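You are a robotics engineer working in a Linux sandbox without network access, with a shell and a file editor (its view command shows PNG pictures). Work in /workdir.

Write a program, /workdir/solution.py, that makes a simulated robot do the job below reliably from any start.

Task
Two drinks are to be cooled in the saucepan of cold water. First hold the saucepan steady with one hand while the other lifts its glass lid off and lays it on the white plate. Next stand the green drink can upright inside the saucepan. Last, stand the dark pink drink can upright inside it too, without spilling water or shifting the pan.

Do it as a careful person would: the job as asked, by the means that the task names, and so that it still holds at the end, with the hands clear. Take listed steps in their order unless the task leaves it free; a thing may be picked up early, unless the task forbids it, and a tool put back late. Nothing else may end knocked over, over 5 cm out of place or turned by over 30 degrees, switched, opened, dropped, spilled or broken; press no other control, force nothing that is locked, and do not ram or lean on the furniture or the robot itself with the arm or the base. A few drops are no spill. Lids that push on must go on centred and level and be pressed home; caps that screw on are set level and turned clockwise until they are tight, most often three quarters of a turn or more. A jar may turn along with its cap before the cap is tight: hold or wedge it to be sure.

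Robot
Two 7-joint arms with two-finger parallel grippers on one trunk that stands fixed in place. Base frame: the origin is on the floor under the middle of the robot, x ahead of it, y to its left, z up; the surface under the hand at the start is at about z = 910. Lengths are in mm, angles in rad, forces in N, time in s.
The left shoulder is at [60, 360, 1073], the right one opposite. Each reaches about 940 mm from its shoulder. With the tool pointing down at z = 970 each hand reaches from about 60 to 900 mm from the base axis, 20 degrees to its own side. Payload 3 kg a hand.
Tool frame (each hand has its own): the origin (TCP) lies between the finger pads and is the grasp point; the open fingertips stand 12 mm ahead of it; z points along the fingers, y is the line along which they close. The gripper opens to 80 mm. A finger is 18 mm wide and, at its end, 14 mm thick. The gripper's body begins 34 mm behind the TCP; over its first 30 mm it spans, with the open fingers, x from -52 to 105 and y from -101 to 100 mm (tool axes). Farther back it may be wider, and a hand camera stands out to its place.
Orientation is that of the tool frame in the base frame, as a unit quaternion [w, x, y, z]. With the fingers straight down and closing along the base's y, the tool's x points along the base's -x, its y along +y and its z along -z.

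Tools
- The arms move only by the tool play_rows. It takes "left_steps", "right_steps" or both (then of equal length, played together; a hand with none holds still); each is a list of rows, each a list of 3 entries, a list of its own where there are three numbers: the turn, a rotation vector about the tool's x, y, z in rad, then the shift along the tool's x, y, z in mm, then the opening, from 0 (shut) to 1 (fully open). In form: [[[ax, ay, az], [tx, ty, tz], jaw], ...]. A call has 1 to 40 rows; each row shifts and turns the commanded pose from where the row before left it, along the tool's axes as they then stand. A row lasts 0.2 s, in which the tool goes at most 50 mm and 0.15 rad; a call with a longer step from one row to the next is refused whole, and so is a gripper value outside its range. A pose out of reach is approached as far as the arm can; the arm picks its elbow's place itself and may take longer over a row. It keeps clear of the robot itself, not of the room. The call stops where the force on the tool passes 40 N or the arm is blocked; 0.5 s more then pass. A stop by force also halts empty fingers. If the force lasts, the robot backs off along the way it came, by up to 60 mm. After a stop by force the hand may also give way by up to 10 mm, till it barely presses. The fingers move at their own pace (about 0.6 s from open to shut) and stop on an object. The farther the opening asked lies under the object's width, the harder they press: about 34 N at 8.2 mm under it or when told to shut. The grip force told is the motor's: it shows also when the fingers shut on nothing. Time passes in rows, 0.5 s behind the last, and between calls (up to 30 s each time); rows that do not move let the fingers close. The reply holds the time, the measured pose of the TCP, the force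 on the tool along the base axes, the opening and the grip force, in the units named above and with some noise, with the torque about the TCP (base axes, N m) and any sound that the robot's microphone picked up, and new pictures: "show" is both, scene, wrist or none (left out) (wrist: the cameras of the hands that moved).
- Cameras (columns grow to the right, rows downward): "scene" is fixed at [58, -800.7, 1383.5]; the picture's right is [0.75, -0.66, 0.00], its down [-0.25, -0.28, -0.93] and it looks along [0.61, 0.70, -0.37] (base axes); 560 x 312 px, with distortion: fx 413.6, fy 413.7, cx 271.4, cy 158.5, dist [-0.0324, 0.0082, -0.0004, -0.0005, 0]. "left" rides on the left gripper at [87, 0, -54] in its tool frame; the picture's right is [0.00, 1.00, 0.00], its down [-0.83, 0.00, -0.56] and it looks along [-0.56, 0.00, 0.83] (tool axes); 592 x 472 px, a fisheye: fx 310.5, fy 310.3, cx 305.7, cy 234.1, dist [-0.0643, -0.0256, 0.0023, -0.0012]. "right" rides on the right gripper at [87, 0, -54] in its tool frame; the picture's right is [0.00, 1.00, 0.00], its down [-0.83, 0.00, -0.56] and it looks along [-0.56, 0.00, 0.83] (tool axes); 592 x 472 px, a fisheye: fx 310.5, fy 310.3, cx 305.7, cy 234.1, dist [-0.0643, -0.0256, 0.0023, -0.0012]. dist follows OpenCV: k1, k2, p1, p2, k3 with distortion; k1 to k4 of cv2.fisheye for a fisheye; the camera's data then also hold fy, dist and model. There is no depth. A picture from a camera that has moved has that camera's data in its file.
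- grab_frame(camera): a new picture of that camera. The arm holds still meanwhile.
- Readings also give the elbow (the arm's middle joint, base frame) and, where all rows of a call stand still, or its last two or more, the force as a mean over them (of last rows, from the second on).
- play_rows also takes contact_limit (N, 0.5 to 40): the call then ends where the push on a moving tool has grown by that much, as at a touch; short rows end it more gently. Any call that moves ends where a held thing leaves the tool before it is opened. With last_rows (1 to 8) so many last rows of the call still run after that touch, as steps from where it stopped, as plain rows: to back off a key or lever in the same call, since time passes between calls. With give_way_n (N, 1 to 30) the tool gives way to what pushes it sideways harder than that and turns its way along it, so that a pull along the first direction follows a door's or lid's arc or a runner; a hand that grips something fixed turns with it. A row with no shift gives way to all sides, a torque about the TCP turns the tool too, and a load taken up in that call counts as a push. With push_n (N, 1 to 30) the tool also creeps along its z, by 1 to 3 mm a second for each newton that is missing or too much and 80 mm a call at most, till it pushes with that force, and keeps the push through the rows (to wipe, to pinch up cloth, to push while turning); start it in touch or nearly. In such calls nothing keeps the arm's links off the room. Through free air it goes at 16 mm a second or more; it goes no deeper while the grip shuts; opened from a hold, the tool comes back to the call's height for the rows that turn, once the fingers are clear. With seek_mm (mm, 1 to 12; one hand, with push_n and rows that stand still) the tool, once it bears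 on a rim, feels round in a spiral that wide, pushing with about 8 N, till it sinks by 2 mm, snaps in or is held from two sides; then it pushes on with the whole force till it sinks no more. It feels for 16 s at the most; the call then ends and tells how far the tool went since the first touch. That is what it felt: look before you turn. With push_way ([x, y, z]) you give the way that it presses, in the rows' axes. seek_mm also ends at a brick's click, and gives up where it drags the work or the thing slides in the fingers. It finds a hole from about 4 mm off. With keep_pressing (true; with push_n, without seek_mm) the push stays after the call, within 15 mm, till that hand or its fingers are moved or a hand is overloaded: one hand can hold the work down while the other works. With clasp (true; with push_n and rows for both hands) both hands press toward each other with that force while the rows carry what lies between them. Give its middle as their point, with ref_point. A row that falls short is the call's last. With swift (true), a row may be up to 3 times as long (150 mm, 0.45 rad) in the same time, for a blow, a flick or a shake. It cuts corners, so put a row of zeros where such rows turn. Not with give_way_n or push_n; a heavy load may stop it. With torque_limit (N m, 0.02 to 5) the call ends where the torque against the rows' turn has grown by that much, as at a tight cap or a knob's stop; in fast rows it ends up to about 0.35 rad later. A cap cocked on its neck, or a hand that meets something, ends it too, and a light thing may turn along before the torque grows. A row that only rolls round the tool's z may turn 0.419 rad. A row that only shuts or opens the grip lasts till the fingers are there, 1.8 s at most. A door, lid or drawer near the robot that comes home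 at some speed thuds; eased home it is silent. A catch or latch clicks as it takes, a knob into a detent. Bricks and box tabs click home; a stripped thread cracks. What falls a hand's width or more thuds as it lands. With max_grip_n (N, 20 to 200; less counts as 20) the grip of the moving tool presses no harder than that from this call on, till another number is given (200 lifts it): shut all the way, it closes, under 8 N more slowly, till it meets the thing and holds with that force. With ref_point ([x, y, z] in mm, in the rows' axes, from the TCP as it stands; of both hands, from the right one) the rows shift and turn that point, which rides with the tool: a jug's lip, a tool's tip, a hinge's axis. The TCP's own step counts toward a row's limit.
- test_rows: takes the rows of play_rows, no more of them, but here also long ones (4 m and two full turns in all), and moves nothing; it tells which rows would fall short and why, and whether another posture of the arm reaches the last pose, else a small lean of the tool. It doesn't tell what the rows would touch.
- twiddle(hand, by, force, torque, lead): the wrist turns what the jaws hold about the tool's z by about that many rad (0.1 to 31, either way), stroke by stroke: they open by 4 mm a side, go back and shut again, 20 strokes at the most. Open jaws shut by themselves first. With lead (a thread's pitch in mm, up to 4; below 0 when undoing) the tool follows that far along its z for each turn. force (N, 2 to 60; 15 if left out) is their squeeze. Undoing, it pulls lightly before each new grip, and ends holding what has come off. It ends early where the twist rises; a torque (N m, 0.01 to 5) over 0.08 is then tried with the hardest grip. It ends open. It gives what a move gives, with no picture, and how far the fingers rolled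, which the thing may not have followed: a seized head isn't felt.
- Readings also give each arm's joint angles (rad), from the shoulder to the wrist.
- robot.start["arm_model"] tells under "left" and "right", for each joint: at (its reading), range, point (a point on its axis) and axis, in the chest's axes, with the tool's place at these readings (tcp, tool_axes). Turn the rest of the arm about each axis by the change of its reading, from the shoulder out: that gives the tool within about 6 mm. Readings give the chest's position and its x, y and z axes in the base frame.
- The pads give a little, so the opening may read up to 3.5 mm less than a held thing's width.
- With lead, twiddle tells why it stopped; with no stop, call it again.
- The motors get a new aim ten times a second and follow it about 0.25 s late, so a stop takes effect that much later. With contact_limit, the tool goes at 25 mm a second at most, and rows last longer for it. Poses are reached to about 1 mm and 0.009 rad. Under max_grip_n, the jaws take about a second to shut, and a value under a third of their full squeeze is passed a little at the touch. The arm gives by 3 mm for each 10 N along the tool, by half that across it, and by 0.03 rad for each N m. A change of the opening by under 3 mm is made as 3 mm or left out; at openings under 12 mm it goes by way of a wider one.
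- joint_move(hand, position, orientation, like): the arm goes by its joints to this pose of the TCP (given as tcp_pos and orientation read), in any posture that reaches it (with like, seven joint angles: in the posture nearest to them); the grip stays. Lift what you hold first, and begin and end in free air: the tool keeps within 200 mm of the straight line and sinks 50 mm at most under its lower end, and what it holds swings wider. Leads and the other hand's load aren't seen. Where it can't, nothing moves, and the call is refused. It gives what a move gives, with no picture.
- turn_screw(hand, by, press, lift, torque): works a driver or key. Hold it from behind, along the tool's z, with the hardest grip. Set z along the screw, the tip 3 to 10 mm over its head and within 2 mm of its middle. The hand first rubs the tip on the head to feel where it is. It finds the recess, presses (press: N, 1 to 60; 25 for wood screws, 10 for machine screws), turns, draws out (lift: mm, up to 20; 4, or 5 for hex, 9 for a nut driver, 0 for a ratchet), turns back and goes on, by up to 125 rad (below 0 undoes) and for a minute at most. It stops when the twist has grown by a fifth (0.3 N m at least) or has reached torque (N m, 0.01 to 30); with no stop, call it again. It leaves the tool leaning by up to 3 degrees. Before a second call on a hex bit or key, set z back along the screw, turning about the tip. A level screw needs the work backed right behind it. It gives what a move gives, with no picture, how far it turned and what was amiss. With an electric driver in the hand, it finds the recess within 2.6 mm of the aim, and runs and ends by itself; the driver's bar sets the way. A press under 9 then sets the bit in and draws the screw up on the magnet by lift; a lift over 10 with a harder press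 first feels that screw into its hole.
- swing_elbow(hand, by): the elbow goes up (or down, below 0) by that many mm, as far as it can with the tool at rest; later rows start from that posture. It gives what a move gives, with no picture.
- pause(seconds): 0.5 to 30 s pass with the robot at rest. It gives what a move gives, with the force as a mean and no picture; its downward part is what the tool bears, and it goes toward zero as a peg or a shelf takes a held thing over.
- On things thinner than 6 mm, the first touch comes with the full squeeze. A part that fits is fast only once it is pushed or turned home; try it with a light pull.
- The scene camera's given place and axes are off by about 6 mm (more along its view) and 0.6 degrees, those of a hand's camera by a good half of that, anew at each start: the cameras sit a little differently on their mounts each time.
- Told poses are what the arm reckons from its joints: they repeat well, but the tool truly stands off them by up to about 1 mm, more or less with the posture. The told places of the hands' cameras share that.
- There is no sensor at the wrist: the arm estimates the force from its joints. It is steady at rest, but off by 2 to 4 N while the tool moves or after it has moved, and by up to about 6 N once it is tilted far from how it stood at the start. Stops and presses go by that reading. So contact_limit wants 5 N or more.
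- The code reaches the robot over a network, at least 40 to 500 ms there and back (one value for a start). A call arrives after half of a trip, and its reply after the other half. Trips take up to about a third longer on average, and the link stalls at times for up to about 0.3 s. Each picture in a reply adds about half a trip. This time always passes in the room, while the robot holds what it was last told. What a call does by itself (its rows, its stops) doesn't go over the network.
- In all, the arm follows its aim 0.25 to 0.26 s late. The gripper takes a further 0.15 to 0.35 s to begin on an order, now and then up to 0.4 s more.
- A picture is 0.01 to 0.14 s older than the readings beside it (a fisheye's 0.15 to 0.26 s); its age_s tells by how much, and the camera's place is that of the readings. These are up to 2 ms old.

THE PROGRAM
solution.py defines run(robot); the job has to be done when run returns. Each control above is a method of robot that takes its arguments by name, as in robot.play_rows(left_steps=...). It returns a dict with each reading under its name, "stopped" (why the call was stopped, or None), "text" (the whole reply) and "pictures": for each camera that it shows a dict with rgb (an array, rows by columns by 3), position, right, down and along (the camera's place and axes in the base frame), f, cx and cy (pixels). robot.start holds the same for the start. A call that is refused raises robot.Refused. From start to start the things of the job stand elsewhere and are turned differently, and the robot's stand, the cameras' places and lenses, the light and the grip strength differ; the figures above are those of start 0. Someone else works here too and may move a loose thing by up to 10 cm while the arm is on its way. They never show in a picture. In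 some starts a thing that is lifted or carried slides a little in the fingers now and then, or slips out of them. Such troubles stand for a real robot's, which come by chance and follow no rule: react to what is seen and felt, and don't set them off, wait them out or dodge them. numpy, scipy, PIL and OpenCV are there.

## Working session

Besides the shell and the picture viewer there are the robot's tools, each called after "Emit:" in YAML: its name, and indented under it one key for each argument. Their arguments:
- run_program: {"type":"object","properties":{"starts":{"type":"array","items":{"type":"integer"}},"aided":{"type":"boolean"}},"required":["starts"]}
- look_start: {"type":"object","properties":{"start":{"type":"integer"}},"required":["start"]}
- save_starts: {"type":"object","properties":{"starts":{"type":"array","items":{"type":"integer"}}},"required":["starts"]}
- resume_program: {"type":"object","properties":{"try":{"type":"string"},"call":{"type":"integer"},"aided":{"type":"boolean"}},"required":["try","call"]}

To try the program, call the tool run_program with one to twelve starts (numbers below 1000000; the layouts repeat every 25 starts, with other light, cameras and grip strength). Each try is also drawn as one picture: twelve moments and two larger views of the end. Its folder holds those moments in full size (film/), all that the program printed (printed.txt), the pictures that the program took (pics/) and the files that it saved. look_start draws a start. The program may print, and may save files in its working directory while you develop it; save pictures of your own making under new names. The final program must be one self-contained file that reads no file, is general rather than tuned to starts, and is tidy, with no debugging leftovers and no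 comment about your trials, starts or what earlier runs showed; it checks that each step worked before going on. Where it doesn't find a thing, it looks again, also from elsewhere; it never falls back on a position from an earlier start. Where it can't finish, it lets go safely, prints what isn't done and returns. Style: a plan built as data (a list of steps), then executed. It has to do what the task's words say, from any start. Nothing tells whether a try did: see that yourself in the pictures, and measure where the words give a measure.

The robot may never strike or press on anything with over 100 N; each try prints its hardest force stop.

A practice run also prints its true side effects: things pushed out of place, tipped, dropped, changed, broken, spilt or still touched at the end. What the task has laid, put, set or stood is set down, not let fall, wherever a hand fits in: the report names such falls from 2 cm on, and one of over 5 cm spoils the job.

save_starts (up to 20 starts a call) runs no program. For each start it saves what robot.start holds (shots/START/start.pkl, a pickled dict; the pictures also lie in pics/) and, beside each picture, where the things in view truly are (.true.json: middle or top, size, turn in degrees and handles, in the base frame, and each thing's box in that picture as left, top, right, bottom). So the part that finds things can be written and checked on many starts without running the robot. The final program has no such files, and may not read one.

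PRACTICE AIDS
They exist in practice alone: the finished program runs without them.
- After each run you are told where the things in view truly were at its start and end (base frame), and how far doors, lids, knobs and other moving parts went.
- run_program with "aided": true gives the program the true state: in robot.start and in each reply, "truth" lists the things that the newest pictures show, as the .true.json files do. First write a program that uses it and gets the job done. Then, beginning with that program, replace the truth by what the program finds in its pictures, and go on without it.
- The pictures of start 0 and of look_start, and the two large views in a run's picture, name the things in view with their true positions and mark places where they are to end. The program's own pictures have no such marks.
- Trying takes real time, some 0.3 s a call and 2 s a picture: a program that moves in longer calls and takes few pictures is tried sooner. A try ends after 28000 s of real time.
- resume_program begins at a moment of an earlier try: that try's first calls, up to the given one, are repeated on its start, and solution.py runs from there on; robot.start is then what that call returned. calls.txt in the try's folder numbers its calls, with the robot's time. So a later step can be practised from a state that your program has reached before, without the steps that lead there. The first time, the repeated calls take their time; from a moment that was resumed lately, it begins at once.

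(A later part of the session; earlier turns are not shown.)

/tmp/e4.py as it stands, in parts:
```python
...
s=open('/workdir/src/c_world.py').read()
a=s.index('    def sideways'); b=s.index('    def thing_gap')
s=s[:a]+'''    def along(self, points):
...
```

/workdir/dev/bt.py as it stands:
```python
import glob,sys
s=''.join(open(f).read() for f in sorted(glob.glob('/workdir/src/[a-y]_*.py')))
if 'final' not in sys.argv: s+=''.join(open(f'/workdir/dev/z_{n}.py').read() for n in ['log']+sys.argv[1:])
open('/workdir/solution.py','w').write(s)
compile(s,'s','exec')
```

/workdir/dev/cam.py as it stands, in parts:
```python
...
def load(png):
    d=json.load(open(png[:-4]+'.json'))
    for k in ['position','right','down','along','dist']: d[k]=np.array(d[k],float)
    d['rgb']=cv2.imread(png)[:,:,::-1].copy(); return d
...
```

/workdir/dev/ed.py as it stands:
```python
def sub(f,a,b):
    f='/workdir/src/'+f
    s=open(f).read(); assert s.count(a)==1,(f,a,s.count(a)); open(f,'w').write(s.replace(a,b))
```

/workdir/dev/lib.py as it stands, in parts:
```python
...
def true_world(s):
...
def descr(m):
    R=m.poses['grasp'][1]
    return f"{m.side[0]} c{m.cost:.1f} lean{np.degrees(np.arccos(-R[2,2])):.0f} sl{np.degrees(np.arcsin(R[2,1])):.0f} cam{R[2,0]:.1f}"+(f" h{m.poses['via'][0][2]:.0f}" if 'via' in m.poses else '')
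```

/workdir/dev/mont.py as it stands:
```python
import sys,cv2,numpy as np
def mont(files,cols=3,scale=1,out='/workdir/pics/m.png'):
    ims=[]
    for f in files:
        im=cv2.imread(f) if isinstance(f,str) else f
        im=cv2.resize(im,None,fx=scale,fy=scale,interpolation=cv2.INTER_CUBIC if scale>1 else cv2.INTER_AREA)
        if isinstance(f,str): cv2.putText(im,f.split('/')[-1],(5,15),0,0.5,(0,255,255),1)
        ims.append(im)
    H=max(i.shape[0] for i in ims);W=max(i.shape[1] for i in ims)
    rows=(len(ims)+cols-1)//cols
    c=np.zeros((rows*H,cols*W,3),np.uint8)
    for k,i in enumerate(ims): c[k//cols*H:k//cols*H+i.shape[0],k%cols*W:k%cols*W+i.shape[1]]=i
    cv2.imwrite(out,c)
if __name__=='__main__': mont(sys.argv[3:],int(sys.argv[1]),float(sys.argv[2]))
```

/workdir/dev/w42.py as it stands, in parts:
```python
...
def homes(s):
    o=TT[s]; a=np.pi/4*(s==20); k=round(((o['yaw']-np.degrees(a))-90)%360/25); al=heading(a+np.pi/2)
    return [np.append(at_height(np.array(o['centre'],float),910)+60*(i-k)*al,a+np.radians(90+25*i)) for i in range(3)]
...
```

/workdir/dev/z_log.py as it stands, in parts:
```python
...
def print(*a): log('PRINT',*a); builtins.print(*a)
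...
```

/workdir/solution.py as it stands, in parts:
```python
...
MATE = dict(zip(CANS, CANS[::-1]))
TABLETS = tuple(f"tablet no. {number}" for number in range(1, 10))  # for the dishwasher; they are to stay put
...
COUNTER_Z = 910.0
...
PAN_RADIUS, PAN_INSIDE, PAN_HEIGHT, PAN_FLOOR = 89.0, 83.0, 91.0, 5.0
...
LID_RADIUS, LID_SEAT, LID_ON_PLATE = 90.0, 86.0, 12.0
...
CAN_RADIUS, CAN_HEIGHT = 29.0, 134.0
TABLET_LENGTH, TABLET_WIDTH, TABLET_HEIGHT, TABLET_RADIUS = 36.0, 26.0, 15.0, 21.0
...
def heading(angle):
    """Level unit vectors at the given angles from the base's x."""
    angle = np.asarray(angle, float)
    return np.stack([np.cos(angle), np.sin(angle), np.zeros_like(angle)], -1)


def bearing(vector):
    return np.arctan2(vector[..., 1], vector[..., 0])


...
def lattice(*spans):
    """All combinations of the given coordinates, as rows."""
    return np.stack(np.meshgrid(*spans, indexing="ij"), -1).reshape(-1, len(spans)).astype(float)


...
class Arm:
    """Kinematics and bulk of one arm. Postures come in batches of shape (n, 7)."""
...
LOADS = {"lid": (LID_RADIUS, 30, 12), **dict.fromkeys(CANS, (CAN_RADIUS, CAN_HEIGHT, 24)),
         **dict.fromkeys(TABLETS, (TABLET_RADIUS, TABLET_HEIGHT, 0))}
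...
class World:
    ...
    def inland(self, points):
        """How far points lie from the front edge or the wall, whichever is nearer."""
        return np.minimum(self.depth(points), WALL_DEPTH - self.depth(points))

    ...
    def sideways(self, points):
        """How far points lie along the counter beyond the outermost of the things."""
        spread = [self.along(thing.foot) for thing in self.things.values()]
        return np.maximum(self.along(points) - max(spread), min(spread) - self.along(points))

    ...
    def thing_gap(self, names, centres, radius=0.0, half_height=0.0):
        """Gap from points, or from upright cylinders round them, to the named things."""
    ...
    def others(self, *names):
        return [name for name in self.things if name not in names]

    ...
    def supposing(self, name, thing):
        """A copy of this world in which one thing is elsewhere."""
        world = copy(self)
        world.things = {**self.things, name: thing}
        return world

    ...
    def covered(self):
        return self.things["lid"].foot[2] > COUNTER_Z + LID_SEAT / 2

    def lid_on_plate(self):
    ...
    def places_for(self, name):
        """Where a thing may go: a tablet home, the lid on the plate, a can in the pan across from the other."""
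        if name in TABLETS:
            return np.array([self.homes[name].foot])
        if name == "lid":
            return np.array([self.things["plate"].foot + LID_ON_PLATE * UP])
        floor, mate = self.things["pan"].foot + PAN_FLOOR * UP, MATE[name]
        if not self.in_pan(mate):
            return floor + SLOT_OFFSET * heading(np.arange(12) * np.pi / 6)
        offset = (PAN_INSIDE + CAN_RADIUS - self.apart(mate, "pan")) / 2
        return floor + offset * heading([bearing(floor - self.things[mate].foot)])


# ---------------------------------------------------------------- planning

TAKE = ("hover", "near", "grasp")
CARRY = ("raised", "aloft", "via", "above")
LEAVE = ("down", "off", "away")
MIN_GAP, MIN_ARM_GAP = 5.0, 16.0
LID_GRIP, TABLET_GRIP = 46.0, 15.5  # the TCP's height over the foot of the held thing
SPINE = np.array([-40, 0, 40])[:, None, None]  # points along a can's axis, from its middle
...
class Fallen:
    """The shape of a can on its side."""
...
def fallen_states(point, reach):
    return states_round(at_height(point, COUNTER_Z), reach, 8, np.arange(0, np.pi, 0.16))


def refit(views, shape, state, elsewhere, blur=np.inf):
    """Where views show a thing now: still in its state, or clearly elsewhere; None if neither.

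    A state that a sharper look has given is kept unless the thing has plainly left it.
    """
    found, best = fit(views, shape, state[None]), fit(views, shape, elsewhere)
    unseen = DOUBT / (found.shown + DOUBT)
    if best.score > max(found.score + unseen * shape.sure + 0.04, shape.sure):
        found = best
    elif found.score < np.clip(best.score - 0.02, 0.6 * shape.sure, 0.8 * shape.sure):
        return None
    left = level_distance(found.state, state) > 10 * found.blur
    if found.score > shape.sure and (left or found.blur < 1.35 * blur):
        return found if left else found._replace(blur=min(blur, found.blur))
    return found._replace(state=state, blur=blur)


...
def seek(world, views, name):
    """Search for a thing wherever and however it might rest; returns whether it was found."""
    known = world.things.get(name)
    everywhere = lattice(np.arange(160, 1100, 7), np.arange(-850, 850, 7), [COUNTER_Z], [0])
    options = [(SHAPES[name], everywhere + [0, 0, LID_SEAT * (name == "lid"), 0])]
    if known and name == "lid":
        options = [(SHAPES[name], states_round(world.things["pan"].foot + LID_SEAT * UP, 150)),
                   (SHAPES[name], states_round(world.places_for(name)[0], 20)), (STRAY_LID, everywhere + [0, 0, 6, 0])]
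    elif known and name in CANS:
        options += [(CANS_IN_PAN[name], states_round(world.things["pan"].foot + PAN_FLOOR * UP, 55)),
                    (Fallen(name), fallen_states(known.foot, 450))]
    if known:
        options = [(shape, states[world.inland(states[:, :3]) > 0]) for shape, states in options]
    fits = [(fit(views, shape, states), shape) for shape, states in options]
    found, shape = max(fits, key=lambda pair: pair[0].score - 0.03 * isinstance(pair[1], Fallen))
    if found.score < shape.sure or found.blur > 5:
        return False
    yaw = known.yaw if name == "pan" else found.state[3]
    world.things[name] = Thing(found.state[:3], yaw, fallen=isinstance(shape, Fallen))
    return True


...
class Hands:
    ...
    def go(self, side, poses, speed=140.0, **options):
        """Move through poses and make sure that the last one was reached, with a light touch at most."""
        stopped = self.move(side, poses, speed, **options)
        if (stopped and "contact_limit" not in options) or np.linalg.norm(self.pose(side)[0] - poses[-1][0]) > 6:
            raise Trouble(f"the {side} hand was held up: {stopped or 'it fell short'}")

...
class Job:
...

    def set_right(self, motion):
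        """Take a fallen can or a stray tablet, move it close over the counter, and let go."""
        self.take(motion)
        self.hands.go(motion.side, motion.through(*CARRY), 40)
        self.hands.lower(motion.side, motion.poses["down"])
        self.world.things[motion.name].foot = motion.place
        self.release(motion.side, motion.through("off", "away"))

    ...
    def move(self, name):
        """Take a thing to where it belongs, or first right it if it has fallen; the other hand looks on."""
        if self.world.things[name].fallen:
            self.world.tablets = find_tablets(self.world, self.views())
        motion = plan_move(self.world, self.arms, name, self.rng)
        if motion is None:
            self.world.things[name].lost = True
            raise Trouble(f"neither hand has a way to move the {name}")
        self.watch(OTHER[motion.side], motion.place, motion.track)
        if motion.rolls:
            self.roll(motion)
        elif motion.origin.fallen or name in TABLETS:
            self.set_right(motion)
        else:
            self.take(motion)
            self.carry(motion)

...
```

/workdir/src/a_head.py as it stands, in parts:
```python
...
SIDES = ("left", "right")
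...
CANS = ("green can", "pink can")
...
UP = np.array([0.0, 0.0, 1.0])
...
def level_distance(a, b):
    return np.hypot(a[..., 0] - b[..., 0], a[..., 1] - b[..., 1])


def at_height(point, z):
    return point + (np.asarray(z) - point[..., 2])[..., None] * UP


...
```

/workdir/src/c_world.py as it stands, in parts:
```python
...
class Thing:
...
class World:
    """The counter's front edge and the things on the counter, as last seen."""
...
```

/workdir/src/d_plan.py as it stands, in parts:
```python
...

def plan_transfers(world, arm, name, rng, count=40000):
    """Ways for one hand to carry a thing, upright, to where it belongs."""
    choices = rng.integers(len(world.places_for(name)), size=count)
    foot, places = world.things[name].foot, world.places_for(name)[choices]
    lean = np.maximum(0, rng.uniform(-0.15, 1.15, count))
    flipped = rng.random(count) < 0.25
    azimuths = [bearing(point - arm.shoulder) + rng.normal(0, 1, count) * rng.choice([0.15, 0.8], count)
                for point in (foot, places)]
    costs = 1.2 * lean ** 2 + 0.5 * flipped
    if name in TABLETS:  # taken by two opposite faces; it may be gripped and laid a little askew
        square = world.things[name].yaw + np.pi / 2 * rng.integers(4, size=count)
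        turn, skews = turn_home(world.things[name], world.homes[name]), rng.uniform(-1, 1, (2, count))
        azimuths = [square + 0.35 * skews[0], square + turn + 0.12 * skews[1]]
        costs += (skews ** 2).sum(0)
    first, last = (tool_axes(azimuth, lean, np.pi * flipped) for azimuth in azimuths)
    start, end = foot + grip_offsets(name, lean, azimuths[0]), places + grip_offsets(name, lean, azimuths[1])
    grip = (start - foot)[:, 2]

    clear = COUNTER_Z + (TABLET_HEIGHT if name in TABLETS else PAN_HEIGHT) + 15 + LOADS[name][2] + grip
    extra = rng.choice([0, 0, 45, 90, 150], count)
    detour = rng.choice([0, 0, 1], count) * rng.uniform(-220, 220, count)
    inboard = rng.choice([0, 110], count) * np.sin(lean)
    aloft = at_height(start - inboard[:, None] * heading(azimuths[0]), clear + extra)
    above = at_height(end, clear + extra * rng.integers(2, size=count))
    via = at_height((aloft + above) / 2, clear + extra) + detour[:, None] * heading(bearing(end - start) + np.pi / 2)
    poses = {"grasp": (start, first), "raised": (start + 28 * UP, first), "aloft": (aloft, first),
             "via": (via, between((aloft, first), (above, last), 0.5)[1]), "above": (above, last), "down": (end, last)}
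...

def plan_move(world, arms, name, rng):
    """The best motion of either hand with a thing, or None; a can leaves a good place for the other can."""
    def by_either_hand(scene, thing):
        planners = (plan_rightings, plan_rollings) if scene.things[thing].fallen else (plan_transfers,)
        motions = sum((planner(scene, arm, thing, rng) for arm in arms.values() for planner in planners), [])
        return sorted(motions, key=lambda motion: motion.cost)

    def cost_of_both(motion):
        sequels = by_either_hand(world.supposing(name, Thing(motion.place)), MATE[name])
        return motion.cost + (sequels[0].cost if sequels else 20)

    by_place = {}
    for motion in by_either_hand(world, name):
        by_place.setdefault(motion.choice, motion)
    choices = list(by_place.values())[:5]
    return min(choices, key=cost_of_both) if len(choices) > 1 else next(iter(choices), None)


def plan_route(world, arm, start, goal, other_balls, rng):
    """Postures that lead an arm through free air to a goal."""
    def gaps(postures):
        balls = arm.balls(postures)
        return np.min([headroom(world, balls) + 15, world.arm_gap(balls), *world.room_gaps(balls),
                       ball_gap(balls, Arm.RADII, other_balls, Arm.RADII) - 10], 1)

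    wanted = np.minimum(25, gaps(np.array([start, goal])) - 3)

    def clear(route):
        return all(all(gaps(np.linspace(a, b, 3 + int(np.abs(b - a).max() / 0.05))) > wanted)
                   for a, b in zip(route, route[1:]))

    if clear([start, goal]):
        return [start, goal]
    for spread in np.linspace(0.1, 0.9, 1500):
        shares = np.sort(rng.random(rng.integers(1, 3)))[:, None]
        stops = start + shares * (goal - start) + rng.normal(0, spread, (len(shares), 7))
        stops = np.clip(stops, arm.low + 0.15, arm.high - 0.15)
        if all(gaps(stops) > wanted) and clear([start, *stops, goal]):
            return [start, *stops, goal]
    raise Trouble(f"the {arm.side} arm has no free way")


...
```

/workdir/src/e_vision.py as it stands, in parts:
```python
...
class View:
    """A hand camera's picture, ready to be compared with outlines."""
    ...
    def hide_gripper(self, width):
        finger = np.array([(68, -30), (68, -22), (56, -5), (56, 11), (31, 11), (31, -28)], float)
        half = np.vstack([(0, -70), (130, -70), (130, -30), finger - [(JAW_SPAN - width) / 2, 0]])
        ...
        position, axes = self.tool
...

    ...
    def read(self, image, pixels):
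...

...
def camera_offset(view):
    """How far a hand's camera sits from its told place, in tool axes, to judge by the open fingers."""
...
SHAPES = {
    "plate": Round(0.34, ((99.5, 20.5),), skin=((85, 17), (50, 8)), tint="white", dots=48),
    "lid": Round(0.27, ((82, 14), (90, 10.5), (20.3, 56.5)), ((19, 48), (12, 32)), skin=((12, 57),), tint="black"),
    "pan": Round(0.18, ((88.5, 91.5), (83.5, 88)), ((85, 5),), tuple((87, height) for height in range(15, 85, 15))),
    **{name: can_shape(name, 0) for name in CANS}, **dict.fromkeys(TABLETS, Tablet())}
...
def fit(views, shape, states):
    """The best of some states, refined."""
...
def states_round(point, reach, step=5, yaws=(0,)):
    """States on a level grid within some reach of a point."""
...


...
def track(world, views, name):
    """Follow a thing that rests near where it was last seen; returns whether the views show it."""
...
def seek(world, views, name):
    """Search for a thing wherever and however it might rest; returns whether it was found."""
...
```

```bash
cd /workdir && d=runs/031_start605006; cat $d/pics/374_left.json | tr -d ' \n'; echo; python3 - <<'E'
import glob,json,numpy as np
d='/workdir/runs/031_start605006'
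for f in sorted(glob.glob(d+'/pics/*_left.json')):
    n=f.split('/')[-1][:3]; out=n
    for c in ('left','right'):
        j=json.load(open(f'{d}/pics/{n}_{c}.json'))
        R=np.array([j['right'],j['down'],j['along']]).T; C=np.array([[0,1,0],[-.83,0,-.56],[-.56,0,.83]]).T
        T=R@C.T; tcp=np.array(j['position'])-T@[87,0,-54]
        out+=f"  {c[0]}({tcp[0]:.0f},{tcp[1]:.0f},{tcp[2]:.0f})"
    print(out,end=' |' if int(n)%2 else '\n')
E
```

```text
{"position":[550.5,423.7,1425.5],"right":[0.5572,0.8304,0.0005],"down":[0.6864,-0.461,0.5624],"along":[0.4673,-0.3131,-0.8269],"f":310.5,"cx":305.7,"cy":234.1,"fy":310.3,"dist":[-0.0643,-0.0256,0.0023,-0.0012],"model":"fisheye","age_s":0.194}
000  l(483,60,1277)  r(433,-316,1230)
003  l(393,123,1310)  r(408,-319,1310) |006  l(393,124,1310)  r(562,-267,1266)
011  l(619,16,1323)  r(355,-94,1165) |014  l(619,16,1322)  r(381,-109,1044)
020  l(543,-277,1166)  r(427,-134,998)
022  l(545,-297,1105)  r(427,-134,998)
026  l(543,-329,1046)  r(427,-134,998)
028  l(543,-331,1068)  r(427,-134,998)
033  l(629,277,1074)  r(427,-134,998) |046  l(602,368,1257)  r(354,-94,1165)
050  l(805,80,1166)  r(312,-473,1260)
052  l(820,73,1085)  r(312,-473,1260)
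055  l(847,58,1023)  r(312,-473,1260) |058  l(848,57,1022)  r(312,-473,1260)
061  l(848,57,1051)  r(312,-473,1260) |065  l(510,-314,1153)  r(312,-473,1260) |072  l(484,-289,1166)  r(312,-473,1260)
079  l(346,-23,1358)  r(752,-121,1166) |081  l(346,-22,1358)  r(758,-115,1088) |083  l(346,-22,1358)  r(772,-101,1021) |087  l(346,-22,1358)  r(773,-100,1020) |089  l(346,-22,1358)  r(772,-102,1048) |095  l(346,-22,1358)  r(757,-89,1230) |097  l(346,-23,1358)  r(669,-168,1274) |102  l(501,344,1370)  r(717,-127,1166)
104  l(501,344,1370)  r(737,-117,1084)
106  l(501,344,1370)  r(768,-101,1024)
110  l(501,344,1370)  r(769,-101,1023)
112  l(501,344,1370)  r(769,-101,1051)
116  l(501,344,1370)  r(595,255,1198)
133  l(426,412,1295)  r(540,-297,1262) |135  l(426,412,1295)  r(632,-144,1263) |140  l(740,-70,1166)  r(348,-28,1376)
142  l(751,-80,1086)  r(348,-29,1376)
144  l(769,-102,1022)  r(348,-29,1376)
147  l(769,-102,1022)  r(348,-29,1376) |150  l(768,-102,1049)  r(349,-29,1376)
153  l(624,282,1196)  r(349,-28,1376) |166  l(492,448,1275)  r(485,-286,1272)
169  l(492,448,1275)  r(680,-115,1269) |175  l(721,-73,1166)  r(469,-210,1368) |177  l(738,-83,1084)  r(469,-210,1368) |179  l(767,-101,1023)  r(469,-210,1368) |182  l(767,-100,1023)  r(469,-210,1368)
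185  l(767,-101,1050)  r(469,-210,1368) |188  l(644,211,1198)  r(469,-210,1368)
195  l(607,222,1165)  r(469,-210,1368) |198  l(571,259,1301)  r(469,-210,1368)
203  l(658,241,1350)  r(665,-27,1165) |205  l(658,242,1350)  r(652,-11,1004) |213  l(658,242,1350)  r(566,100,1165) |215  l(566,100,1358)  r(566,100,1165) |225  l(534,434,1379)  r(503,-273,1268) |227  l(612,366,1361)  r(503,-273,1267) |232  l(610,43,1165)  r(686,-147,1379)
234  l(614,38,1087)  r(686,-147,1379)
236  l(622,30,1017)  r(686,-147,1379)
239  l(622,30,1018)  r(686,-147,1379) |241  l(621,31,1046)  r(686,-147,1379) |250  l(547,418,1271)  r(560,-404,1366)
252  l(575,129,1305)  r(560,-404,1366)
256  l(622,32,1165)  r(469,-164,1296)
258  l(621,32,1086)  r(469,-164,1296)
260  l(623,33,1016)  r(469,-164,1296)
263  l(622,33,1017)  r(469,-164,1296) |265  l(622,34,1043)  r(469,-164,1296) |268  l(660,253,1191)  r(469,-164,1296)
279  l(483,251,1339)  r(534,-433,1305) |281  l(563,-49,1273)  r(535,-432,1305) |285  l(608,40,1165)  r(307,-39,1268) |287  l(613,37,1087)  r(307,-39,1268) |289  l(621,29,1018)  r(307,-38,1268) |292  l(621,30,1017)  r(307,-39,1268)
294  l(621,30,1045)  r(307,-39,1268)
297  l(619,229,1192)  r(307,-39,1268) |308  l(566,396,1327)  r(465,-279,1268)
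310  l(627,149,1303)  r(464,-279,1268)
313  l(623,82,1166)  r(634,-128,1269) |315  l(622,62,1085)  r(634,-128,1269) |317  l(620,31,1022)  r(634,-128,1269) |321  l(621,31,1023)  r(634,-128,1269) |323  l(620,30,1050)  r(634,-128,1269) |326  l(667,227,1198)  r(634,-128,1269)
332  l(629,224,1165)  r(634,-128,1269)
335  l(631,308,1281)  r(634,-128,1269) |338  l(580,370,1369)  r(634,-128,1269)
341  l(625,142,1377)  r(702,-104,1164) |343  l(625,142,1377)  r(692,-87,1006) |350  l(625,142,1377)  r(588,-20,1166)
355  l(625,142,1377)  r(651,-108,1291) |358  l(708,157,1283)  r(761,-123,1165)
360  l(708,157,1283)  r(757,-109,1007)
368  l(708,157,1283)  r(642,-48,1166)
372  l(708,157,1283)  r(698,-158,1289)
374  l(623,375,1372)  r(698,-158,1290)
```

```bash
cd /workdir && d=runs/031_start605006/pics; python3 dev/mont.py 3 0.75 $d/089_left.png $d/095_left.png $d/095_right.png $d/097_right.png $d/133_right.png $d/135_right.png; cat dev/data.py
```

```text
exec(open('/workdir/dev/lib.py').read())
import cam
from mont import mont
def pose(r,side):
    w,x,y,z=r[side+'_orientation']; return np.array(r[side+'_tcp_pos']),Rotation.from_quat([x,y,z,w]).as_matrix()
OFF=pickle.load(open('dev/off.pkl','rb'))
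def episodes(which=None):
    for d in sorted(glob.glob('runs/00[45]_start*')):
        s=int(d.split('start')[1])
        if which and s not in which: continue
        st,w=true_world(s); arms={h:Arm(h,st) for h in SIDES}; T=dict(w.things); tilt={}
        for f in sorted(glob.glob(d+'/look*.pkl')):
            r=pickle.load(open(f,'rb')); cans=[]; tag=r['tag']; seen=set()
            if tag=='fail': break
            for o in r['truth']:
                if 'foot_top_z' not in o: continue
                p=np.array([*o['centre'][:2],o['foot_top_z'][0]])
                if o['name']=='saucepan lid': T['lid']=Thing(p); seen.add('lid')
                if o['name']=='saucepan': y=np.radians(o['yaw']); T['pan']=Thing(p-83*heading(y),y); seen.add('pan')
                if o['name']=='greasy plate': T['plate']=Thing(p); seen.add('plate')
                if o['name']=='drink can': cans.append(p)
            cur=tag.split(' ',1)[1] if tag.endswith('can') else CANS[0]; oth=CANS[1-CANS.index(cur)]
            for p in cans:
                n=oth if level_distance(p,T[oth].foot)<15 else cur
                T[n]=Thing(p); seen.add(n)
            def views(r=r,d=d,arms=arms):
                out={}
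                for h in SIDES:
                    if h in r['pictures']:
                        P=pose(r,h); v=View(r['pictures'][h],P); v.eye+=P[1]@OFF[d,h]
                        v.hide_gripper(r[h+'_width']); v.hide_balls(arms[OTHER[h]].balls(np.array(r[OTHER[h]+'_joint angles'])),Arm.RADII)
                        out[h]=v
                return out
            yield s,tag,r,dict(T),seen,views
def draw(v,shape,states,cols=((0,255,0),(0,0,255),(255,0,0))):
    im=v.camera['rgb'][:,:,::-1].copy(); im=np.uint8(255*(im/255)**.7); im[v.free==0]//=2
    for st,c in zip(states,cols):
        class Spy:
            eye=v.eye
            def match(s,P,t,g):
                for u in v.project(P)[0]: cv2.circle(im,tuple(np.int32(u*8)),10,c,-1,cv2.LINE_AA,3)
                return v.match(P,t,g)
            def tint(s,*a): return v.tint(*a)
        shape.judge(Spy(),np.array([st],float),1)
    return im
class Rob:
    def __init__(s,r): s.start=r
_jobs={}
def replay(d,i):
    """job whose hands show look i of run folder d"""
    if d not in _jobs: _jobs[d]=Job(Rob(pickle.load(open(f'runs/{d}/look00.pkl','rb'))))
    j=_jobs[d]; j.hands.readings=pickle.load(open(f'runs/{d}/look{i:02d}.pkl','rb')); return j
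```

View /workdir/pics/m.png

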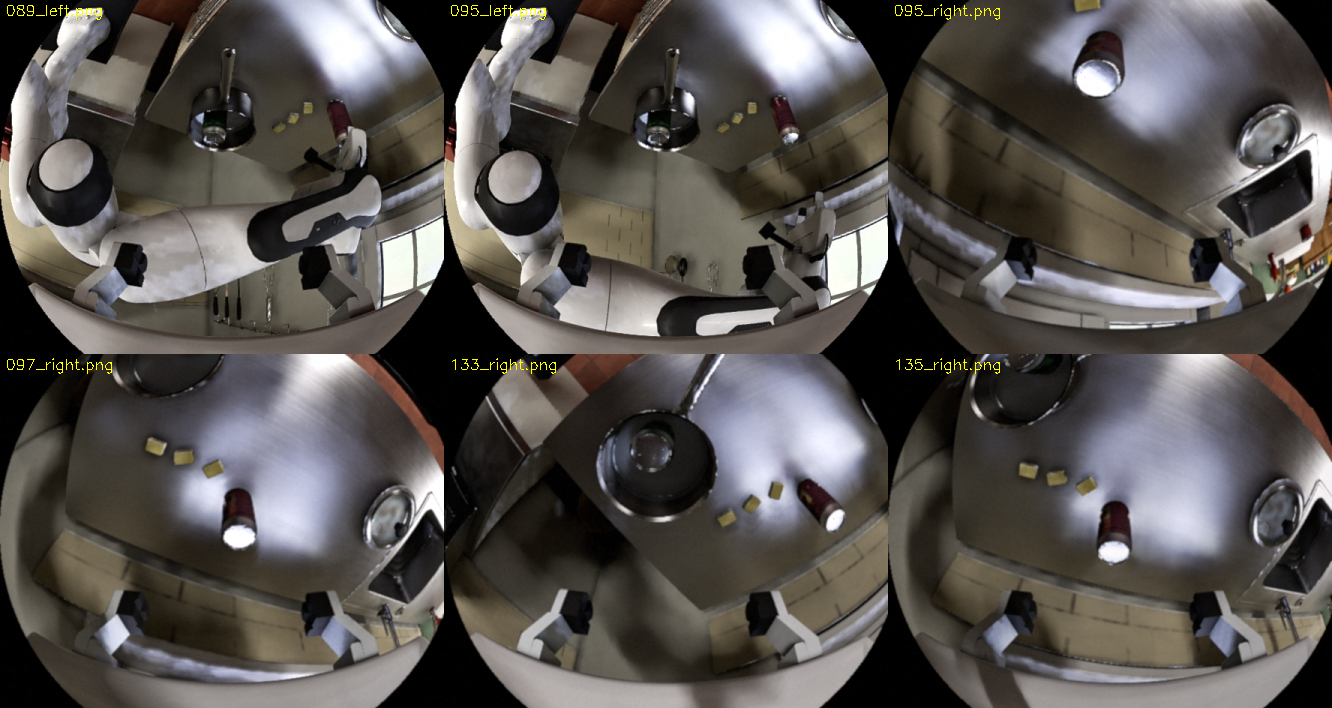

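```bash
cd /workdir && cat > dev/pv.py <<'E'
exec(open('/workdir/dev/data.py').read())
import os
CAMR=np.array([[0,1,0],[-.829,0,-.559],[-.559,0,.829]]).T
def picview(d,n,c,off=None,width=80):
    j=json.load(open(f'runs/{d}/pics/{n}_{c}.json')); j['rgb']=cv2.imread(f'runs/{d}/pics/{n}_{c}.png')[:,:,::-1].copy()
    T=np.array([j['right'],j['down'],j['along']]).T@CAMR.T; P=(np.array(j['position'])-T@[87,0,-54],T)
    v=View(j,P)
    if off is not None: v.eye+=T@off; v.hide_gripper(width)
    return v
def picseq(d):
    off={c:camera_offset(picview(d,'000',c)) for c in SIDES}
    for f in sorted(glob.glob(f'runs/{d}/pics/*_left.json')):
        n=os.path.basename(f)[:3]; yield int(n),(lambda n=n:[picview(d,n,c,off[c]) for c in SIDES])
E
cat > dev/x2.py <<'E'
exec(open('/workdir/dev/pv.py').read())
w=World(); w.things={'lid':Thing(np.array([632,285,922.])),'plate':Thing(np.array([627,279,910.])),'pan':Thing(np.array([545,-328,910.]))}
for n,V in picseq('031_start605006'):
    if 46<=n<=135:
        V=V(); o=''
        for k in ('lid','plate'):
            t=w.things[k]; st=np.append(t.foot,0); a=fit(V,SHAPES[k],st[None]); b=fit(V,SHAPES[k],states_round(t.foot,120))
            r=track(w,V,k); o+=f" {k} {r} {t.foot} here {a.score:.2f}/{a.shown:.2f} best {b.score:.2f} {b.state[:2]} bl{b.blur:.1f}|"
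        print(n,o)
E
python3 dev/x2.py
```

```text
46  lid True [627.25 278.21 922.  ] here 0.45/1.07 best 0.45 [627.42 278.32] bl0.8| plate True [627. 279. 910.] here 0.27/1.19 best 0.27 [626.87 277.08] bl1.4|
50  lid True [627.25 278.21 922.  ] here 0.23/1.00 best 0.27 [561.2 297.5] bl5.9| plate False [627. 279. 910.] here 0.10/1.00 best 0.17 [527.   303.11] bl11.1|
52  lid True [627.25 278.21 922.  ] here 0.24/1.00 best 0.26 [601.74 249.16] bl5.9| plate False [627. 279. 910.] here 0.13/1.00 best 0.16 [544.64 304.58] bl12.3|
55  lid True [627.25 278.21 922.  ] here 0.23/1.00 best 0.25 [601.64 248.63] bl6.0| plate False [627. 279. 910.] here 0.14/1.00 best 0.15 [536.9  291.71] bl12.5|
58  lid True [627.25 278.21 922.  ] here 0.23/1.00 best 0.25 [601.24 249.23] bl5.9| plate False [627. 279. 910.] here 0.15/1.00 best 0.15 [634.83 295.27] bl13.6|
61  lid True [627.25 278.21 922.  ] here 0.24/1.00 best 0.25 [602.23 249.23] bl6.2| plate False [627. 279. 910.] here 0.14/1.00 best 0.16 [537.   306.15] bl12.3|
65  lid True [627.25 278.21 922.  ] here 0.25/1.00 best 0.27 [601.23 247.62] bl5.6| plate True [627. 279. 910.] here 0.29/1.00 best 0.29 [636.92 291.32] bl6.9|
72  lid True [627.25 278.21 922.  ] here 0.26/1.00 best 0.27 [601.25 249.7 ] bl5.5| plate True [627. 279. 910.] here 0.26/1.00 best 0.26 [636.8  290.48] bl7.8|
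79  lid False [627.25 278.21 922.  ] here 0.19/1.09 best 0.28 [622.61 247.5 ] bl2.3| plate True [626.9  274.33 910.  ] here 0.44/1.21 best 0.44 [626.9  274.33] bl2.0|
81  lid True [631.58 248.25 922.  ] here 0.16/1.09 best 0.28 [631.58 248.25] bl2.8| plate True [626.9  274.33 910.  ] here 0.35/1.20 best 0.35 [625.36 285.46] bl3.1|
83  lid True [631.58 248.25 922.  ] here 0.23/0.93 best 0.26 [611.86 234.34] bl5.0| plate False [626.9  274.33 910.  ] here 0.22/0.90 best 0.26 [616.2  272.05] bl7.6|
87  lid True [631.58 248.25 922.  ] here 0.27/0.93 best 0.26 [613.28 239.92] bl5.3| plate True [626.9  274.33 910.  ] here 0.27/0.83 best 0.28 [617.77 272.94] bl7.7|
89  lid True [631.58 248.25 922.  ] here 0.26/0.99 best 0.26 [629.25 244.17] bl3.8| plate False [626.9  274.33 910.  ] here 0.24/0.97 best 0.31 [626.08 287.73] bl5.4|
95  lid True [623.9  240.08 931.59] here 0.27/1.12 best 0.27 [621.88 253.56] bl2.1| plate True [626.26 274.32 910.  ] here 0.46/1.21 best 0.46 [626.26 274.32] bl1.5|
97  lid True [628.83 247.49 943.66] here 0.26/1.14 best 0.35 [625.66 268.96] bl1.7| plate True [627.1  274.95 910.  ] here 0.41/1.21 best 0.41 [627.15 275.29] bl1.9|
102  lid True [623.64 280.57 933.38] here 0.09/1.70 best 0.36 [619.38 285.11] bl0.9| plate True [627.1  274.95 910.  ] here 0.24/1.59 best 0.25 [626.72 276.48] bl2.3|
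104  lid True [623.64 280.57 933.38] here 0.39/1.20 best 0.39 [623.64 280.57] bl0.8| plate True [627.1  274.95 910.  ] here 0.21/1.44 best 0.21 [626.05 277.38] bl2.4|
106  lid True [623.64 280.57 933.38] here 0.43/1.02 best 0.43 [623.64 280.57] bl0.8| plate True [627.1  274.95 910.  ] here 0.22/1.17 best 0.22 [626.04 276.83] bl2.4|
110  lid True [623.64 280.57 933.38] here 0.44/1.01 best 0.44 [623.64 280.57] bl0.8| plate True [627.1  274.95 910.  ] here 0.22/1.16 best 0.22 [626.62 276.58] bl2.3|
112  lid True [623.64 280.57 933.38] here 0.43/1.05 best 0.43 [623.64 280.57] bl0.8| plate False [627.1  274.95 910.  ] here 0.20/1.25 best 0.20 [626.61 276.59] bl2.5|
116  lid True [622.84 277.44 933.38] here 0.40/1.84 best 0.42 [622.79 275.26] bl0.8| plate True [627.1  274.95 910.  ] here 0.22/1.67 best 0.22 [626.07 277.29] bl1.4|
133  lid True [625.49 286.8  933.38] here 0.39/1.00 best 0.39 [625.48 286.9 ] bl1.0| plate False [627.1  274.95 910.  ] here 0.15/1.00 best 0.20 [656.01 336.91] bl2.7|
135  lid True [625.49 286.8  933.38] here 0.42/2.00 best 0.42 [626.3  283.21] bl1.1| plate False [627.1  274.95 910.  ] here 0.18/2.00 best 0.18 [627.71 276.16] bl3.3|
```

```bash
cd /workdir && cat > dev/x3.py <<'E'
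exec(open('/workdir/dev/pv.py').read())
cv2.setNumThreads(1)
out=[]
runs=[os.path.basename(d) for p in ('031','024','023','020') for d in sorted(glob.glob(f'runs/{p}_*'))][int(sys.argv[1])::2]
for d in runs:
    seq=list(picseq(d)); w=World(); phase=0; cnt=0
    for n,V in seq:
        V=V()
        if phase==0:
            for k in ('lid','plate'):
                if k not in w.things: seek(w,V,k)
            if len(w.things)==2: phase=1; w.things['pan']=Thing(at_height(w.things['lid'].foot,910))
            continue
        low=[v.tool[0] for v in V if v.tool[0][2]<1150]
        if phase==1:
            if any(level_distance(p,w.things['lid'].foot)<8 and p[2]<1050 for p in low): phase=2; w.things['pan']=Thing(at_height(w.things['lid'].foot,910)); continue
            track(w,V,'lid'); track(w,V,'plate'); continue
        if phase==2:
            if not low:
                f=fit(V,SHAPES['lid'],states_round(w.things['plate'].foot+12*UP,120))
                if f.score>0.3: phase=3; w.things['lid']=Thing(f.state[:3]); w.things['plate']=Thing(at_height(f.state[:3],910))
            if phase==2: continue
        cnt+=1
        if cnt>22: break
        if cnt%2==0 and cnt>2: continue
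        for k in ('lid','plate'):
            t=w.things[k]; a=fit(V,SHAPES[k],np.append(t.foot,0)[None]); S=states_round(t.foot,120); b=fit(V,SHAPES[k],S[level_distance(S,t.foot)>30])
            out.append((d,n,k,a.score,a.shown,a.blur,level_distance(a.state,t.foot),b.score,b.blur,level_distance(b.state,t.foot)))
    print(d,phase,cnt,flush=True)
    pickle.dump(out,open(f'dev/x3_{sys.argv[1]}.pkl','wb'))
E
export OMP_NUM_THREADS=1 OPENBLAS_NUM_THREADS=1; (python3 dev/x3.py 0 > dev/x3_0.txt 2>&1 & python3 dev/x3.py 1 > dev/x3_1.txt 2>&1; wait); cat dev/x3_?.txt | awk '{printf "%s/%s ", $2,$3}'
```

```text
3/17 3/23 3/23 3/16 3/16 3/16 3/16 3/16 3/16 3/16 3/16 3/16 3/16 3/16 3/16 3/16 3/16 3/23 3/23 3/16 3/16 3/16 3/16 3/22 3/16 3/16 3/17 3/16 3/23 3/16 3/16 3/16 3/16 3/16 3/23 3/16 3/16 3/23 3/16 3/16 3/16 3/19 3/23 3/17 3/16 3/23 3/16 3/16 
```

```bash
cd /workdir && python3 - <<'E'
import pickle,numpy as np
R=sum((pickle.load(open(f'dev/x3_{i}.pkl','rb')) for i in (0,1)),[])
for k,sure in (('lid',.27),('plate',.34)):
    r=[x for x in R if x[2]==k]; A=np.array([x[3:] for x in r]); print(k,len(r))
    for lo,hi in ((0,1.2),(1.2,2),(2,3),(3,5),(5,1e9)):
        m=(A[:,2]>=lo)&(A[:,2]<hi); s=(A[:,5]>=lo)&(A[:,5]<hi)&(A[:,6]>22)
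        print(lo,hi,'true',m.sum(),np.percentile(A[m,0],[0,5,25,50]).round(2) if m.any() else '','spurious',s.sum(),np.percentile(A[s,4],[50,90,99,100]).round(2) if s.any() else '')
    for x in r:
        if x[7]>0.93*sure and x[7]>x[3] and x[9]>22: print('  ',x[0],x[1],np.round(x[3:],2))
E
```

```text
lid 467
0 1.2 true 127 [0.26 0.33 0.39 0.43] spurious 2 [0.21 0.22 0.22 0.23]
1.2 2 true 58 [0.26 0.28 0.32 0.34] spurious 65 [0.2  0.25 0.29 0.31]
2 3 true 92 [0.23 0.26 0.3  0.33] spurious 78 [0.21 0.26 0.28 0.29]
3 5 true 113 [0.17 0.19 0.25 0.29] spurious 89 [0.22 0.28 0.31 0.31]
5 1000000000.0 true 77 [-0.07 -0.03  0.    0.14] spurious 66 [0.21 0.27 0.29 0.3 ]
   031_start601010 90 [ 0.26  0.4   6.81  5.54  0.26  5.39 66.73]
   031_start605006 50 [ 0.23  1.    6.87 27.9   0.27  5.92 69.11]
   031_start605006 52 [ 0.24  1.    6.65 28.64  0.26  5.92 38.29]
   031_start605006 58 [ 0.23  1.    7.08 10.15  0.26  5.81 39.43]
   031_start605006 65 [ 0.25  1.    6.59 10.15  0.27  5.58 41.13]
   031_start605006 79 [ 0.19  1.09  3.84 11.87  0.28  2.27 30.89]
   031_start605006 83 [ 0.07  0.91 14.82 11.88  0.26  5.01 46.37]
   031_start605006 89 [ 0.1   0.96 14.5   6.13  0.26  4.06 37.2 ]
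   031_start609012 83 [  0.23   1.     3.21   5.52   0.25   3.51 117.31]
   024_start501000 79 [ 0.25  0.81  4.94 25.38  0.27  4.46 29.26]
   024_start505010 133 [ 0.24  1.    5.44  3.44  0.26  5.59 73.63]
   023_start409015 49 [  0.15   1.     5.43  22.97   0.25   3.81 116.29]
   023_start409015 55 [-5.0000e-02  1.0000e+00  4.9016e+02  6.7800e+00  2.8000e-01  2.5500e+00
  6.9080e+01]
   023_start409015 99 [ 0.29  1.42  1.99  4.15  0.31  1.9  30.1 ]
   031_start606014 93 [ 0.13  1.    7.51 21.09  0.27  4.07 77.16]
   031_start606014 138 [ 0.2   1.    9.18 17.03  0.3   5.37 37.46]
   024_start502003 46 [ 0.26  0.72  3.52 15.59  0.28  3.03 23.08]
   024_start502003 49 [ 0.25  0.71  3.65 15.79  0.28  2.95 24.21]
   024_start502003 55 [ 0.25  0.72  3.58 15.59  0.28  2.97 24.19]
   024_start510019 126 [  0.25   1.     3.97   8.22   0.26   4.73 108.7 ]
   024_start510019 135 [ 0.26  0.83  5.34  4.66  0.29  5.33 87.17]
   024_start512023 99 [ 0.2   1.    5.06 14.81  0.25  3.52 53.82]
   023_start412024 114 [1.0000e-02 1.4000e-01 5.9042e+02 1.6380e+01 2.6000e-01 5.0300e+00
 9.4290e+01]
   020_start306013 53 [ 0.27  1.12  3.63  7.68  0.28  3.55 22.83]
   020_start306013 56 [ 0.24  1.08  4.29  5.6   0.27  3.73 23.76]
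   020_start306013 62 [ 0.23  1.01  4.52  9.55  0.27  3.55 22.5 ]
   020_start306013 69 [ 0.23  0.99  4.44 11.58  0.29  4.34 96.37]
plate 467
0 1.2 true 25 [0.14 0.2  0.33 0.36] spurious 0 
1.2 2 true 80 [0.14 0.17 0.25 0.31] spurious 24 [0.2  0.26 0.32 0.34]
2 3 true 82 [0.12 0.15 0.22 0.28] spurious 75 [0.22 0.28 0.35 0.41]
3 5 true 92 [0.09 0.14 0.2  0.25] spurious 81 [0.2  0.26 0.3  0.32]
5 1000000000.0 true 188 [-0.08  0.    0.08  0.15] spurious 207 [0.2  0.26 0.31 0.32]
   031_start603020 59 [ 0.32  1.    5.34 19.39  0.32  5.55 33.56]
   031_start609012 83 [ 0.25  1.    3.64 18.05  0.32  3.   27.29]
   023_start405006 50 [ 0.22  0.9   6.15 14.45  0.32  4.78 35.6 ]
   020_start302023 120 [ 0.36  1.29  3.46  8.99  0.41  2.87 22.54]
```

```bash
cd /workdir && cp -r src src_031 && cp solution.py dev/final_031.py && python3 - <<'E'
exec(open('/workdir/dev/ed.py').read())
sub('e_vision','''    A state that a sharper look has given is kept unless the thing has plainly left it.
    """''','''    A state that a sharper look has given is kept unless the thing has plainly left it;
    a blurred look has to be all the plainer about that.
    """''')
sub('e_vision','''    left = level_distance(found.state, state) > 10 * found.blur
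    if found.score > shape.sure and (left or found.blur < 1.35 * blur):
        return found if left else found._replace(blur=min(blur, found.blur))
''','''    if level_distance(found.state, state) > 10 * found.blur:
        return found if found.score > shape.sure * np.clip(found.blur / 1.6, 1, 1.25) else None
    if found.score > shape.sure and found.blur < 1.35 * blur:
        return found._replace(blur=min(blur, found.blur))
''')
sub('e_vision','''                    (Fallen(name), fallen_states(known.foot, 450))]
''','''                    (Fallen(name), fallen_states(known.foot, 450))]
    elif known:
        options = [(SHAPES[name], states_round(known.foot, 240))]
''')
sub('c_world','''        return self.things["lid"].foot[2] > COUNTER_Z + LID_SEAT / 2
''','''        return np.isclose(self.things["lid"].foot[2], COUNTER_Z + LID_SEAT)
''')
sub('c_world','''        return floor + offset * heading([bearing(floor - self.things[mate].foot)])
''','''        return floor + offset * heading([bearing(floor - self.things[mate].foot)])

    def stopovers(self, name):
        """Free places on the counter, about halfway from a thing to where it belongs."""
        halfway, span = (self.things[name].foot + self.places_for(name)[0]) / 2, np.linspace(-160, 160, 5)
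        spots = at_height(halfway, COUNTER_Z) + lattice(span, span, [0])
        gaps = [self.thing_gap(self.others(name), spots, half_height=CAN_HEIGHT), self.inland(spots)]
        gaps += [level_distance(spots, tablet.foot) for tablet in [*self.homes.values(), *self.tablets]]
        return spots[(np.min(gaps, 0) > LOADS[name][0] + 45) & (self.sideways(spots) < 0)]
''')
sub('d_plan','''def plan_transfers(world, arm, name, rng, count=40000):
    """Ways for one hand to carry a thing, upright, to where it belongs."""
    choices = rng.integers(len(world.places_for(name)), size=count)
    foot, places = world.things[name].foot, world.places_for(name)[choices]
''','''def plan_transfers(world, arm, name, rng, halfway=False, count=40000):
    """Ways for one hand to carry a thing, upright, to where it belongs or halfway there."""
    places = world.stopovers(name) if halfway else world.places_for(name)
    if not len(places):
        return []
    choices = rng.integers(len(places), size=count)
    foot, places = world.things[name].foot, places[choices]
''')
sub('d_plan','''(TABLET_HEIGHT if name in TABLETS else PAN_HEIGHT)''','''(TABLET_HEIGHT if halfway or name in TABLETS else PAN_HEIGHT)''')
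s=open('src/d_plan.py').read(); a=s.index('def plan_move'); b=s.index('def plan_route')
s=s[:a]+'''def plan_move(world, arms, name, rng):
    """The best motion of either hand with a thing, or None.

    A can leaves a good place for the other can. What neither hand can take all the way is set down halfway.
    """
    def by_either_hand(scene, thing, **options):
        planners = (plan_rightings, plan_rollings) if scene.things[thing].fallen else (plan_transfers,)
        motions = (planner(scene, arm, thing, rng, **options) for arm in arms.values() for planner in planners)
        return sorted(sum(motions, []), key=lambda motion: motion.cost)

    def cost_of_both(motion):
        sequels = by_either_hand(world.supposing(name, Thing(motion.place)), next_thing)
        return motion.cost + (sequels[0].cost if sequels else 20)

    first_moves, next_thing = by_either_hand(world, name), MATE.get(name)
    if not (first_moves or world.things[name].fallen or name in TABLETS):
        first_moves, next_thing = by_either_hand(world, name, halfway=True), name
    choices = list({motion.choice: motion for motion in first_moves[::-1]}.values())
    return min(choices, key=cost_of_both) if len(choices) > 1 else next(iter(choices), None)


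'''+s[b:]
open('src/d_plan.py','w').write(s)
sub('g_job','''        elif motion.origin.fallen or name in TABLETS:
            self.set_right(motion)''','''        elif np.isclose(motion.place[2], COUNTER_Z):
            self.rearrange(motion)''')
sub('g_job','''    def set_right(self, motion):
        """Take a fallen can or a stray tablet, move it close over the counter, and let go."""''','''    def rearrange(self, motion):
        """Take a thing, right it or shift it close over the counter, and let go."""''')
E
grep -n set_right -r src dev/z_*.py; cat > dev/x4.py <<'E'
exec(open('/workdir/dev/lib.py').read())
st,w=true_world(24); arms={h:Arm(h,st) for h in SIDES}
w.things['lid']=Thing(np.array([786,284,922.])); rng=np.random.default_rng(0)
w.homes={n:Thing(np.array([724,y,910.])) for n,y in zip(TABLETS,(-330,-270,-210))}
t=time.time(); m=plan_move(w,arms,'green can',rng); print(descr(m),m.choice,m.place,time.time()-t)
w.things['green can']=Thing(np.array([512,-284,915.]))
for k in range(2):
    t=time.time(); print(len(w.stopovers('pink can'))); m=plan_move(w,arms,'pink can',rng); print(descr(m),m.choice,m.place,time.time()-t); w.things['pink can']=Thing(m.place)
E
python3 dev/x4.py
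```

```text
src/g_job.py:211:    def set_right(self, motion):
src/g_job.py:323:            self.set_right(motion)
dev/z_collect.py:13:                mo=plan_move(job.world,job.arms,name,job.rng); job.watch(OTHER[mo.side],mo.place,mo.track); job.take(mo); job.set_right(mo)
r c1.6 lean40 sl0 cam-0.6 h1153 8 [ 511.5  -348.04  915.  ] 7.8041441440582275Traceback (most recent call last):
  File "<stdin>", line 2, in <module>
  File "<string>", line 3, in sub
FileNotFoundError: [Errno 2] No such file or directory: '/workdir/src/e_vision'
Traceback (most recent call last):
  File "/workdir/dev/x4.py", line 8, in <module>
    t=time.time(); print(len(w.stopovers('pink can'))); m=plan_move(w,arms,'pink can',rng); print(descr(m),m.choice,m.place,time.time()-t); w.things['pink can']=Thing(m.place)
                             ^^^^^^^^^^^
AttributeError: 'World' object has no attribute 'stopovers'
```

```bash
cd /workdir && cat dev/ed.py && python3 - <<'E'
exec(open('/workdir/dev/ed.py').read())
sub('e_vision.py','''    A state that a sharper look has given is kept unless the thing has plainly left it.
    """''','''    A state that a sharper look has given is kept unless the thing has plainly left it;
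    a blurred look has to be all the plainer about that.
    """''')
sub('e_vision.py','''    left = level_distance(found.state, state) > 10 * found.blur
    if found.score > shape.sure and (left or found.blur < 1.35 * blur):
        return found if left else found._replace(blur=min(blur, found.blur))
''','''    if level_distance(found.state, state) > 10 * found.blur:
        return found if found.score > shape.sure * np.clip(found.blur / 1.6, 1, 1.25) else None
    if found.score > shape.sure and found.blur < 1.35 * blur:
        return found._replace(blur=min(blur, found.blur))
''')
sub('e_vision.py','''                    (Fallen(name), fallen_states(known.foot, 450))]
''','''                    (Fallen(name), fallen_states(known.foot, 450))]
    elif known:
        options = [(SHAPES[name], states_round(known.foot, 240))]
''')
sub('c_world.py','''        return self.things["lid"].foot[2] > COUNTER_Z + LID_SEAT / 2
''','''        return np.isclose(self.things["lid"].foot[2], COUNTER_Z + LID_SEAT)
''')
sub('c_world.py','''        return floor + offset * heading([bearing(floor - self.things[mate].foot)])
''','''        return floor + offset * heading([bearing(floor - self.things[mate].foot)])

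    def stopovers(self, name):
        """Free places on the counter, about halfway from a thing to where it belongs."""
        halfway, span = (self.things[name].foot + self.places_for(name)[0]) / 2, np.linspace(-160, 160, 5)
        spots = at_height(halfway, COUNTER_Z) + lattice(span, span, [0])
        gaps = [self.thing_gap(self.others(name), spots, half_height=CAN_HEIGHT), self.inland(spots)]
        gaps += [level_distance(spots, tablet.foot) for tablet in [*self.homes.values(), *self.tablets]]
        return spots[(np.min(gaps, 0) > LOADS[name][0] + 45) & (self.sideways(spots) < 0)]
''')
sub('d_plan.py','''def plan_transfers(world, arm, name, rng, count=40000):
    """Ways for one hand to carry a thing, upright, to where it belongs."""
    choices = rng.integers(len(world.places_for(name)), size=count)
    foot, places = world.things[name].foot, world.places_for(name)[choices]
''','''def plan_transfers(world, arm, name, rng, halfway=False, count=40000):
    """Ways for one hand to carry a thing, upright, to where it belongs or halfway there."""
    places = world.stopovers(name) if halfway else world.places_for(name)
    if not len(places):
        return []
    choices = rng.integers(len(places), size=count)
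    foot, places = world.things[name].foot, places[choices]
''')
sub('d_plan.py','''(TABLET_HEIGHT if name in TABLETS else PAN_HEIGHT)''','''(TABLET_HEIGHT if halfway or name in TABLETS else PAN_HEIGHT)''')
s=open('src/d_plan.py').read(); a=s.index('def plan_move'); b=s.index('def plan_route')
s=s[:a]+'''def plan_move(world, arms, name, rng):
    """The best motion of either hand with a thing, or None.

    A can leaves a good place for the other can. What neither hand can take all the way is set down halfway.
    """
    def by_either_hand(scene, thing, **options):
        planners = (plan_rightings, plan_rollings) if scene.things[thing].fallen else (plan_transfers,)
        motions = (planner(scene, arm, thing, rng, **options) for arm in arms.values() for planner in planners)
        return sorted(sum(motions, []), key=lambda motion: motion.cost)

    def cost_of_both(motion):
        sequels = by_either_hand(world.supposing(name, Thing(motion.place)), next_thing)
        return motion.cost + (sequels[0].cost if sequels else 20)

    first_moves, next_thing = by_either_hand(world, name), MATE.get(name)
    if not (first_moves or world.things[name].fallen or name in TABLETS):
        first_moves, next_thing = by_either_hand(world, name, halfway=True), name
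    choices = list({motion.choice: motion for motion in first_moves[::-1]}.values())
    return min(choices, key=cost_of_both) if len(choices) > 1 else next(iter(choices), None)


'''+s[b:]
open('src/d_plan.py','w').write(s)
sub('g_job.py','''        elif motion.origin.fallen or name in TABLETS:
            self.set_right(motion)''','''        elif np.isclose(motion.place[2], COUNTER_Z):
            self.rearrange(motion)''')
sub('g_job.py','''    def set_right(self, motion):
        """Take a fallen can or a stray tablet, move it close over the counter, and let go."""''','''    def rearrange(self, motion):
        """Take a thing, right it or shift it close over the counter, and let go."""''')
E
python3 dev/x4.py
```

```text
def sub(f,a,b):
    f='/workdir/src/'+f
    s=open(f).read(); assert s.count(a)==1,(f,a,s.count(a)); open(f,'w').write(s.replace(a,b))
l c1.8 lean47 sl0 cam0.7 h1153 10 [ 548.5  -348.04  915.  ] 14.207759857177734
18
l c0.8 lean39 sl0 cam-0.6 h1077 10 [ 808.23 -125.9   910.  ] 21.616755485534668
7
r c2.0 lean20 sl0 cam-0.3 h1241 0 [ 548.45 -348.81  915.  ] 1.9684858322143555
```

```bash
cd /workdir && cat > dev/z_relay.py <<'E'

_pt=plan_transfers; _first={}
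def plan_transfers(world,arm,name,rng,halfway=False):
    if name in CANS and not halfway:
        f=_first.setdefault(name,world.things[name].foot)
        if level_distance(f,world.things[name].foot)<15: return []
    return _pt(world,arm,name,rng,halfway)
E
python3 dev/bt.py relay
```

```text
(no output)
```

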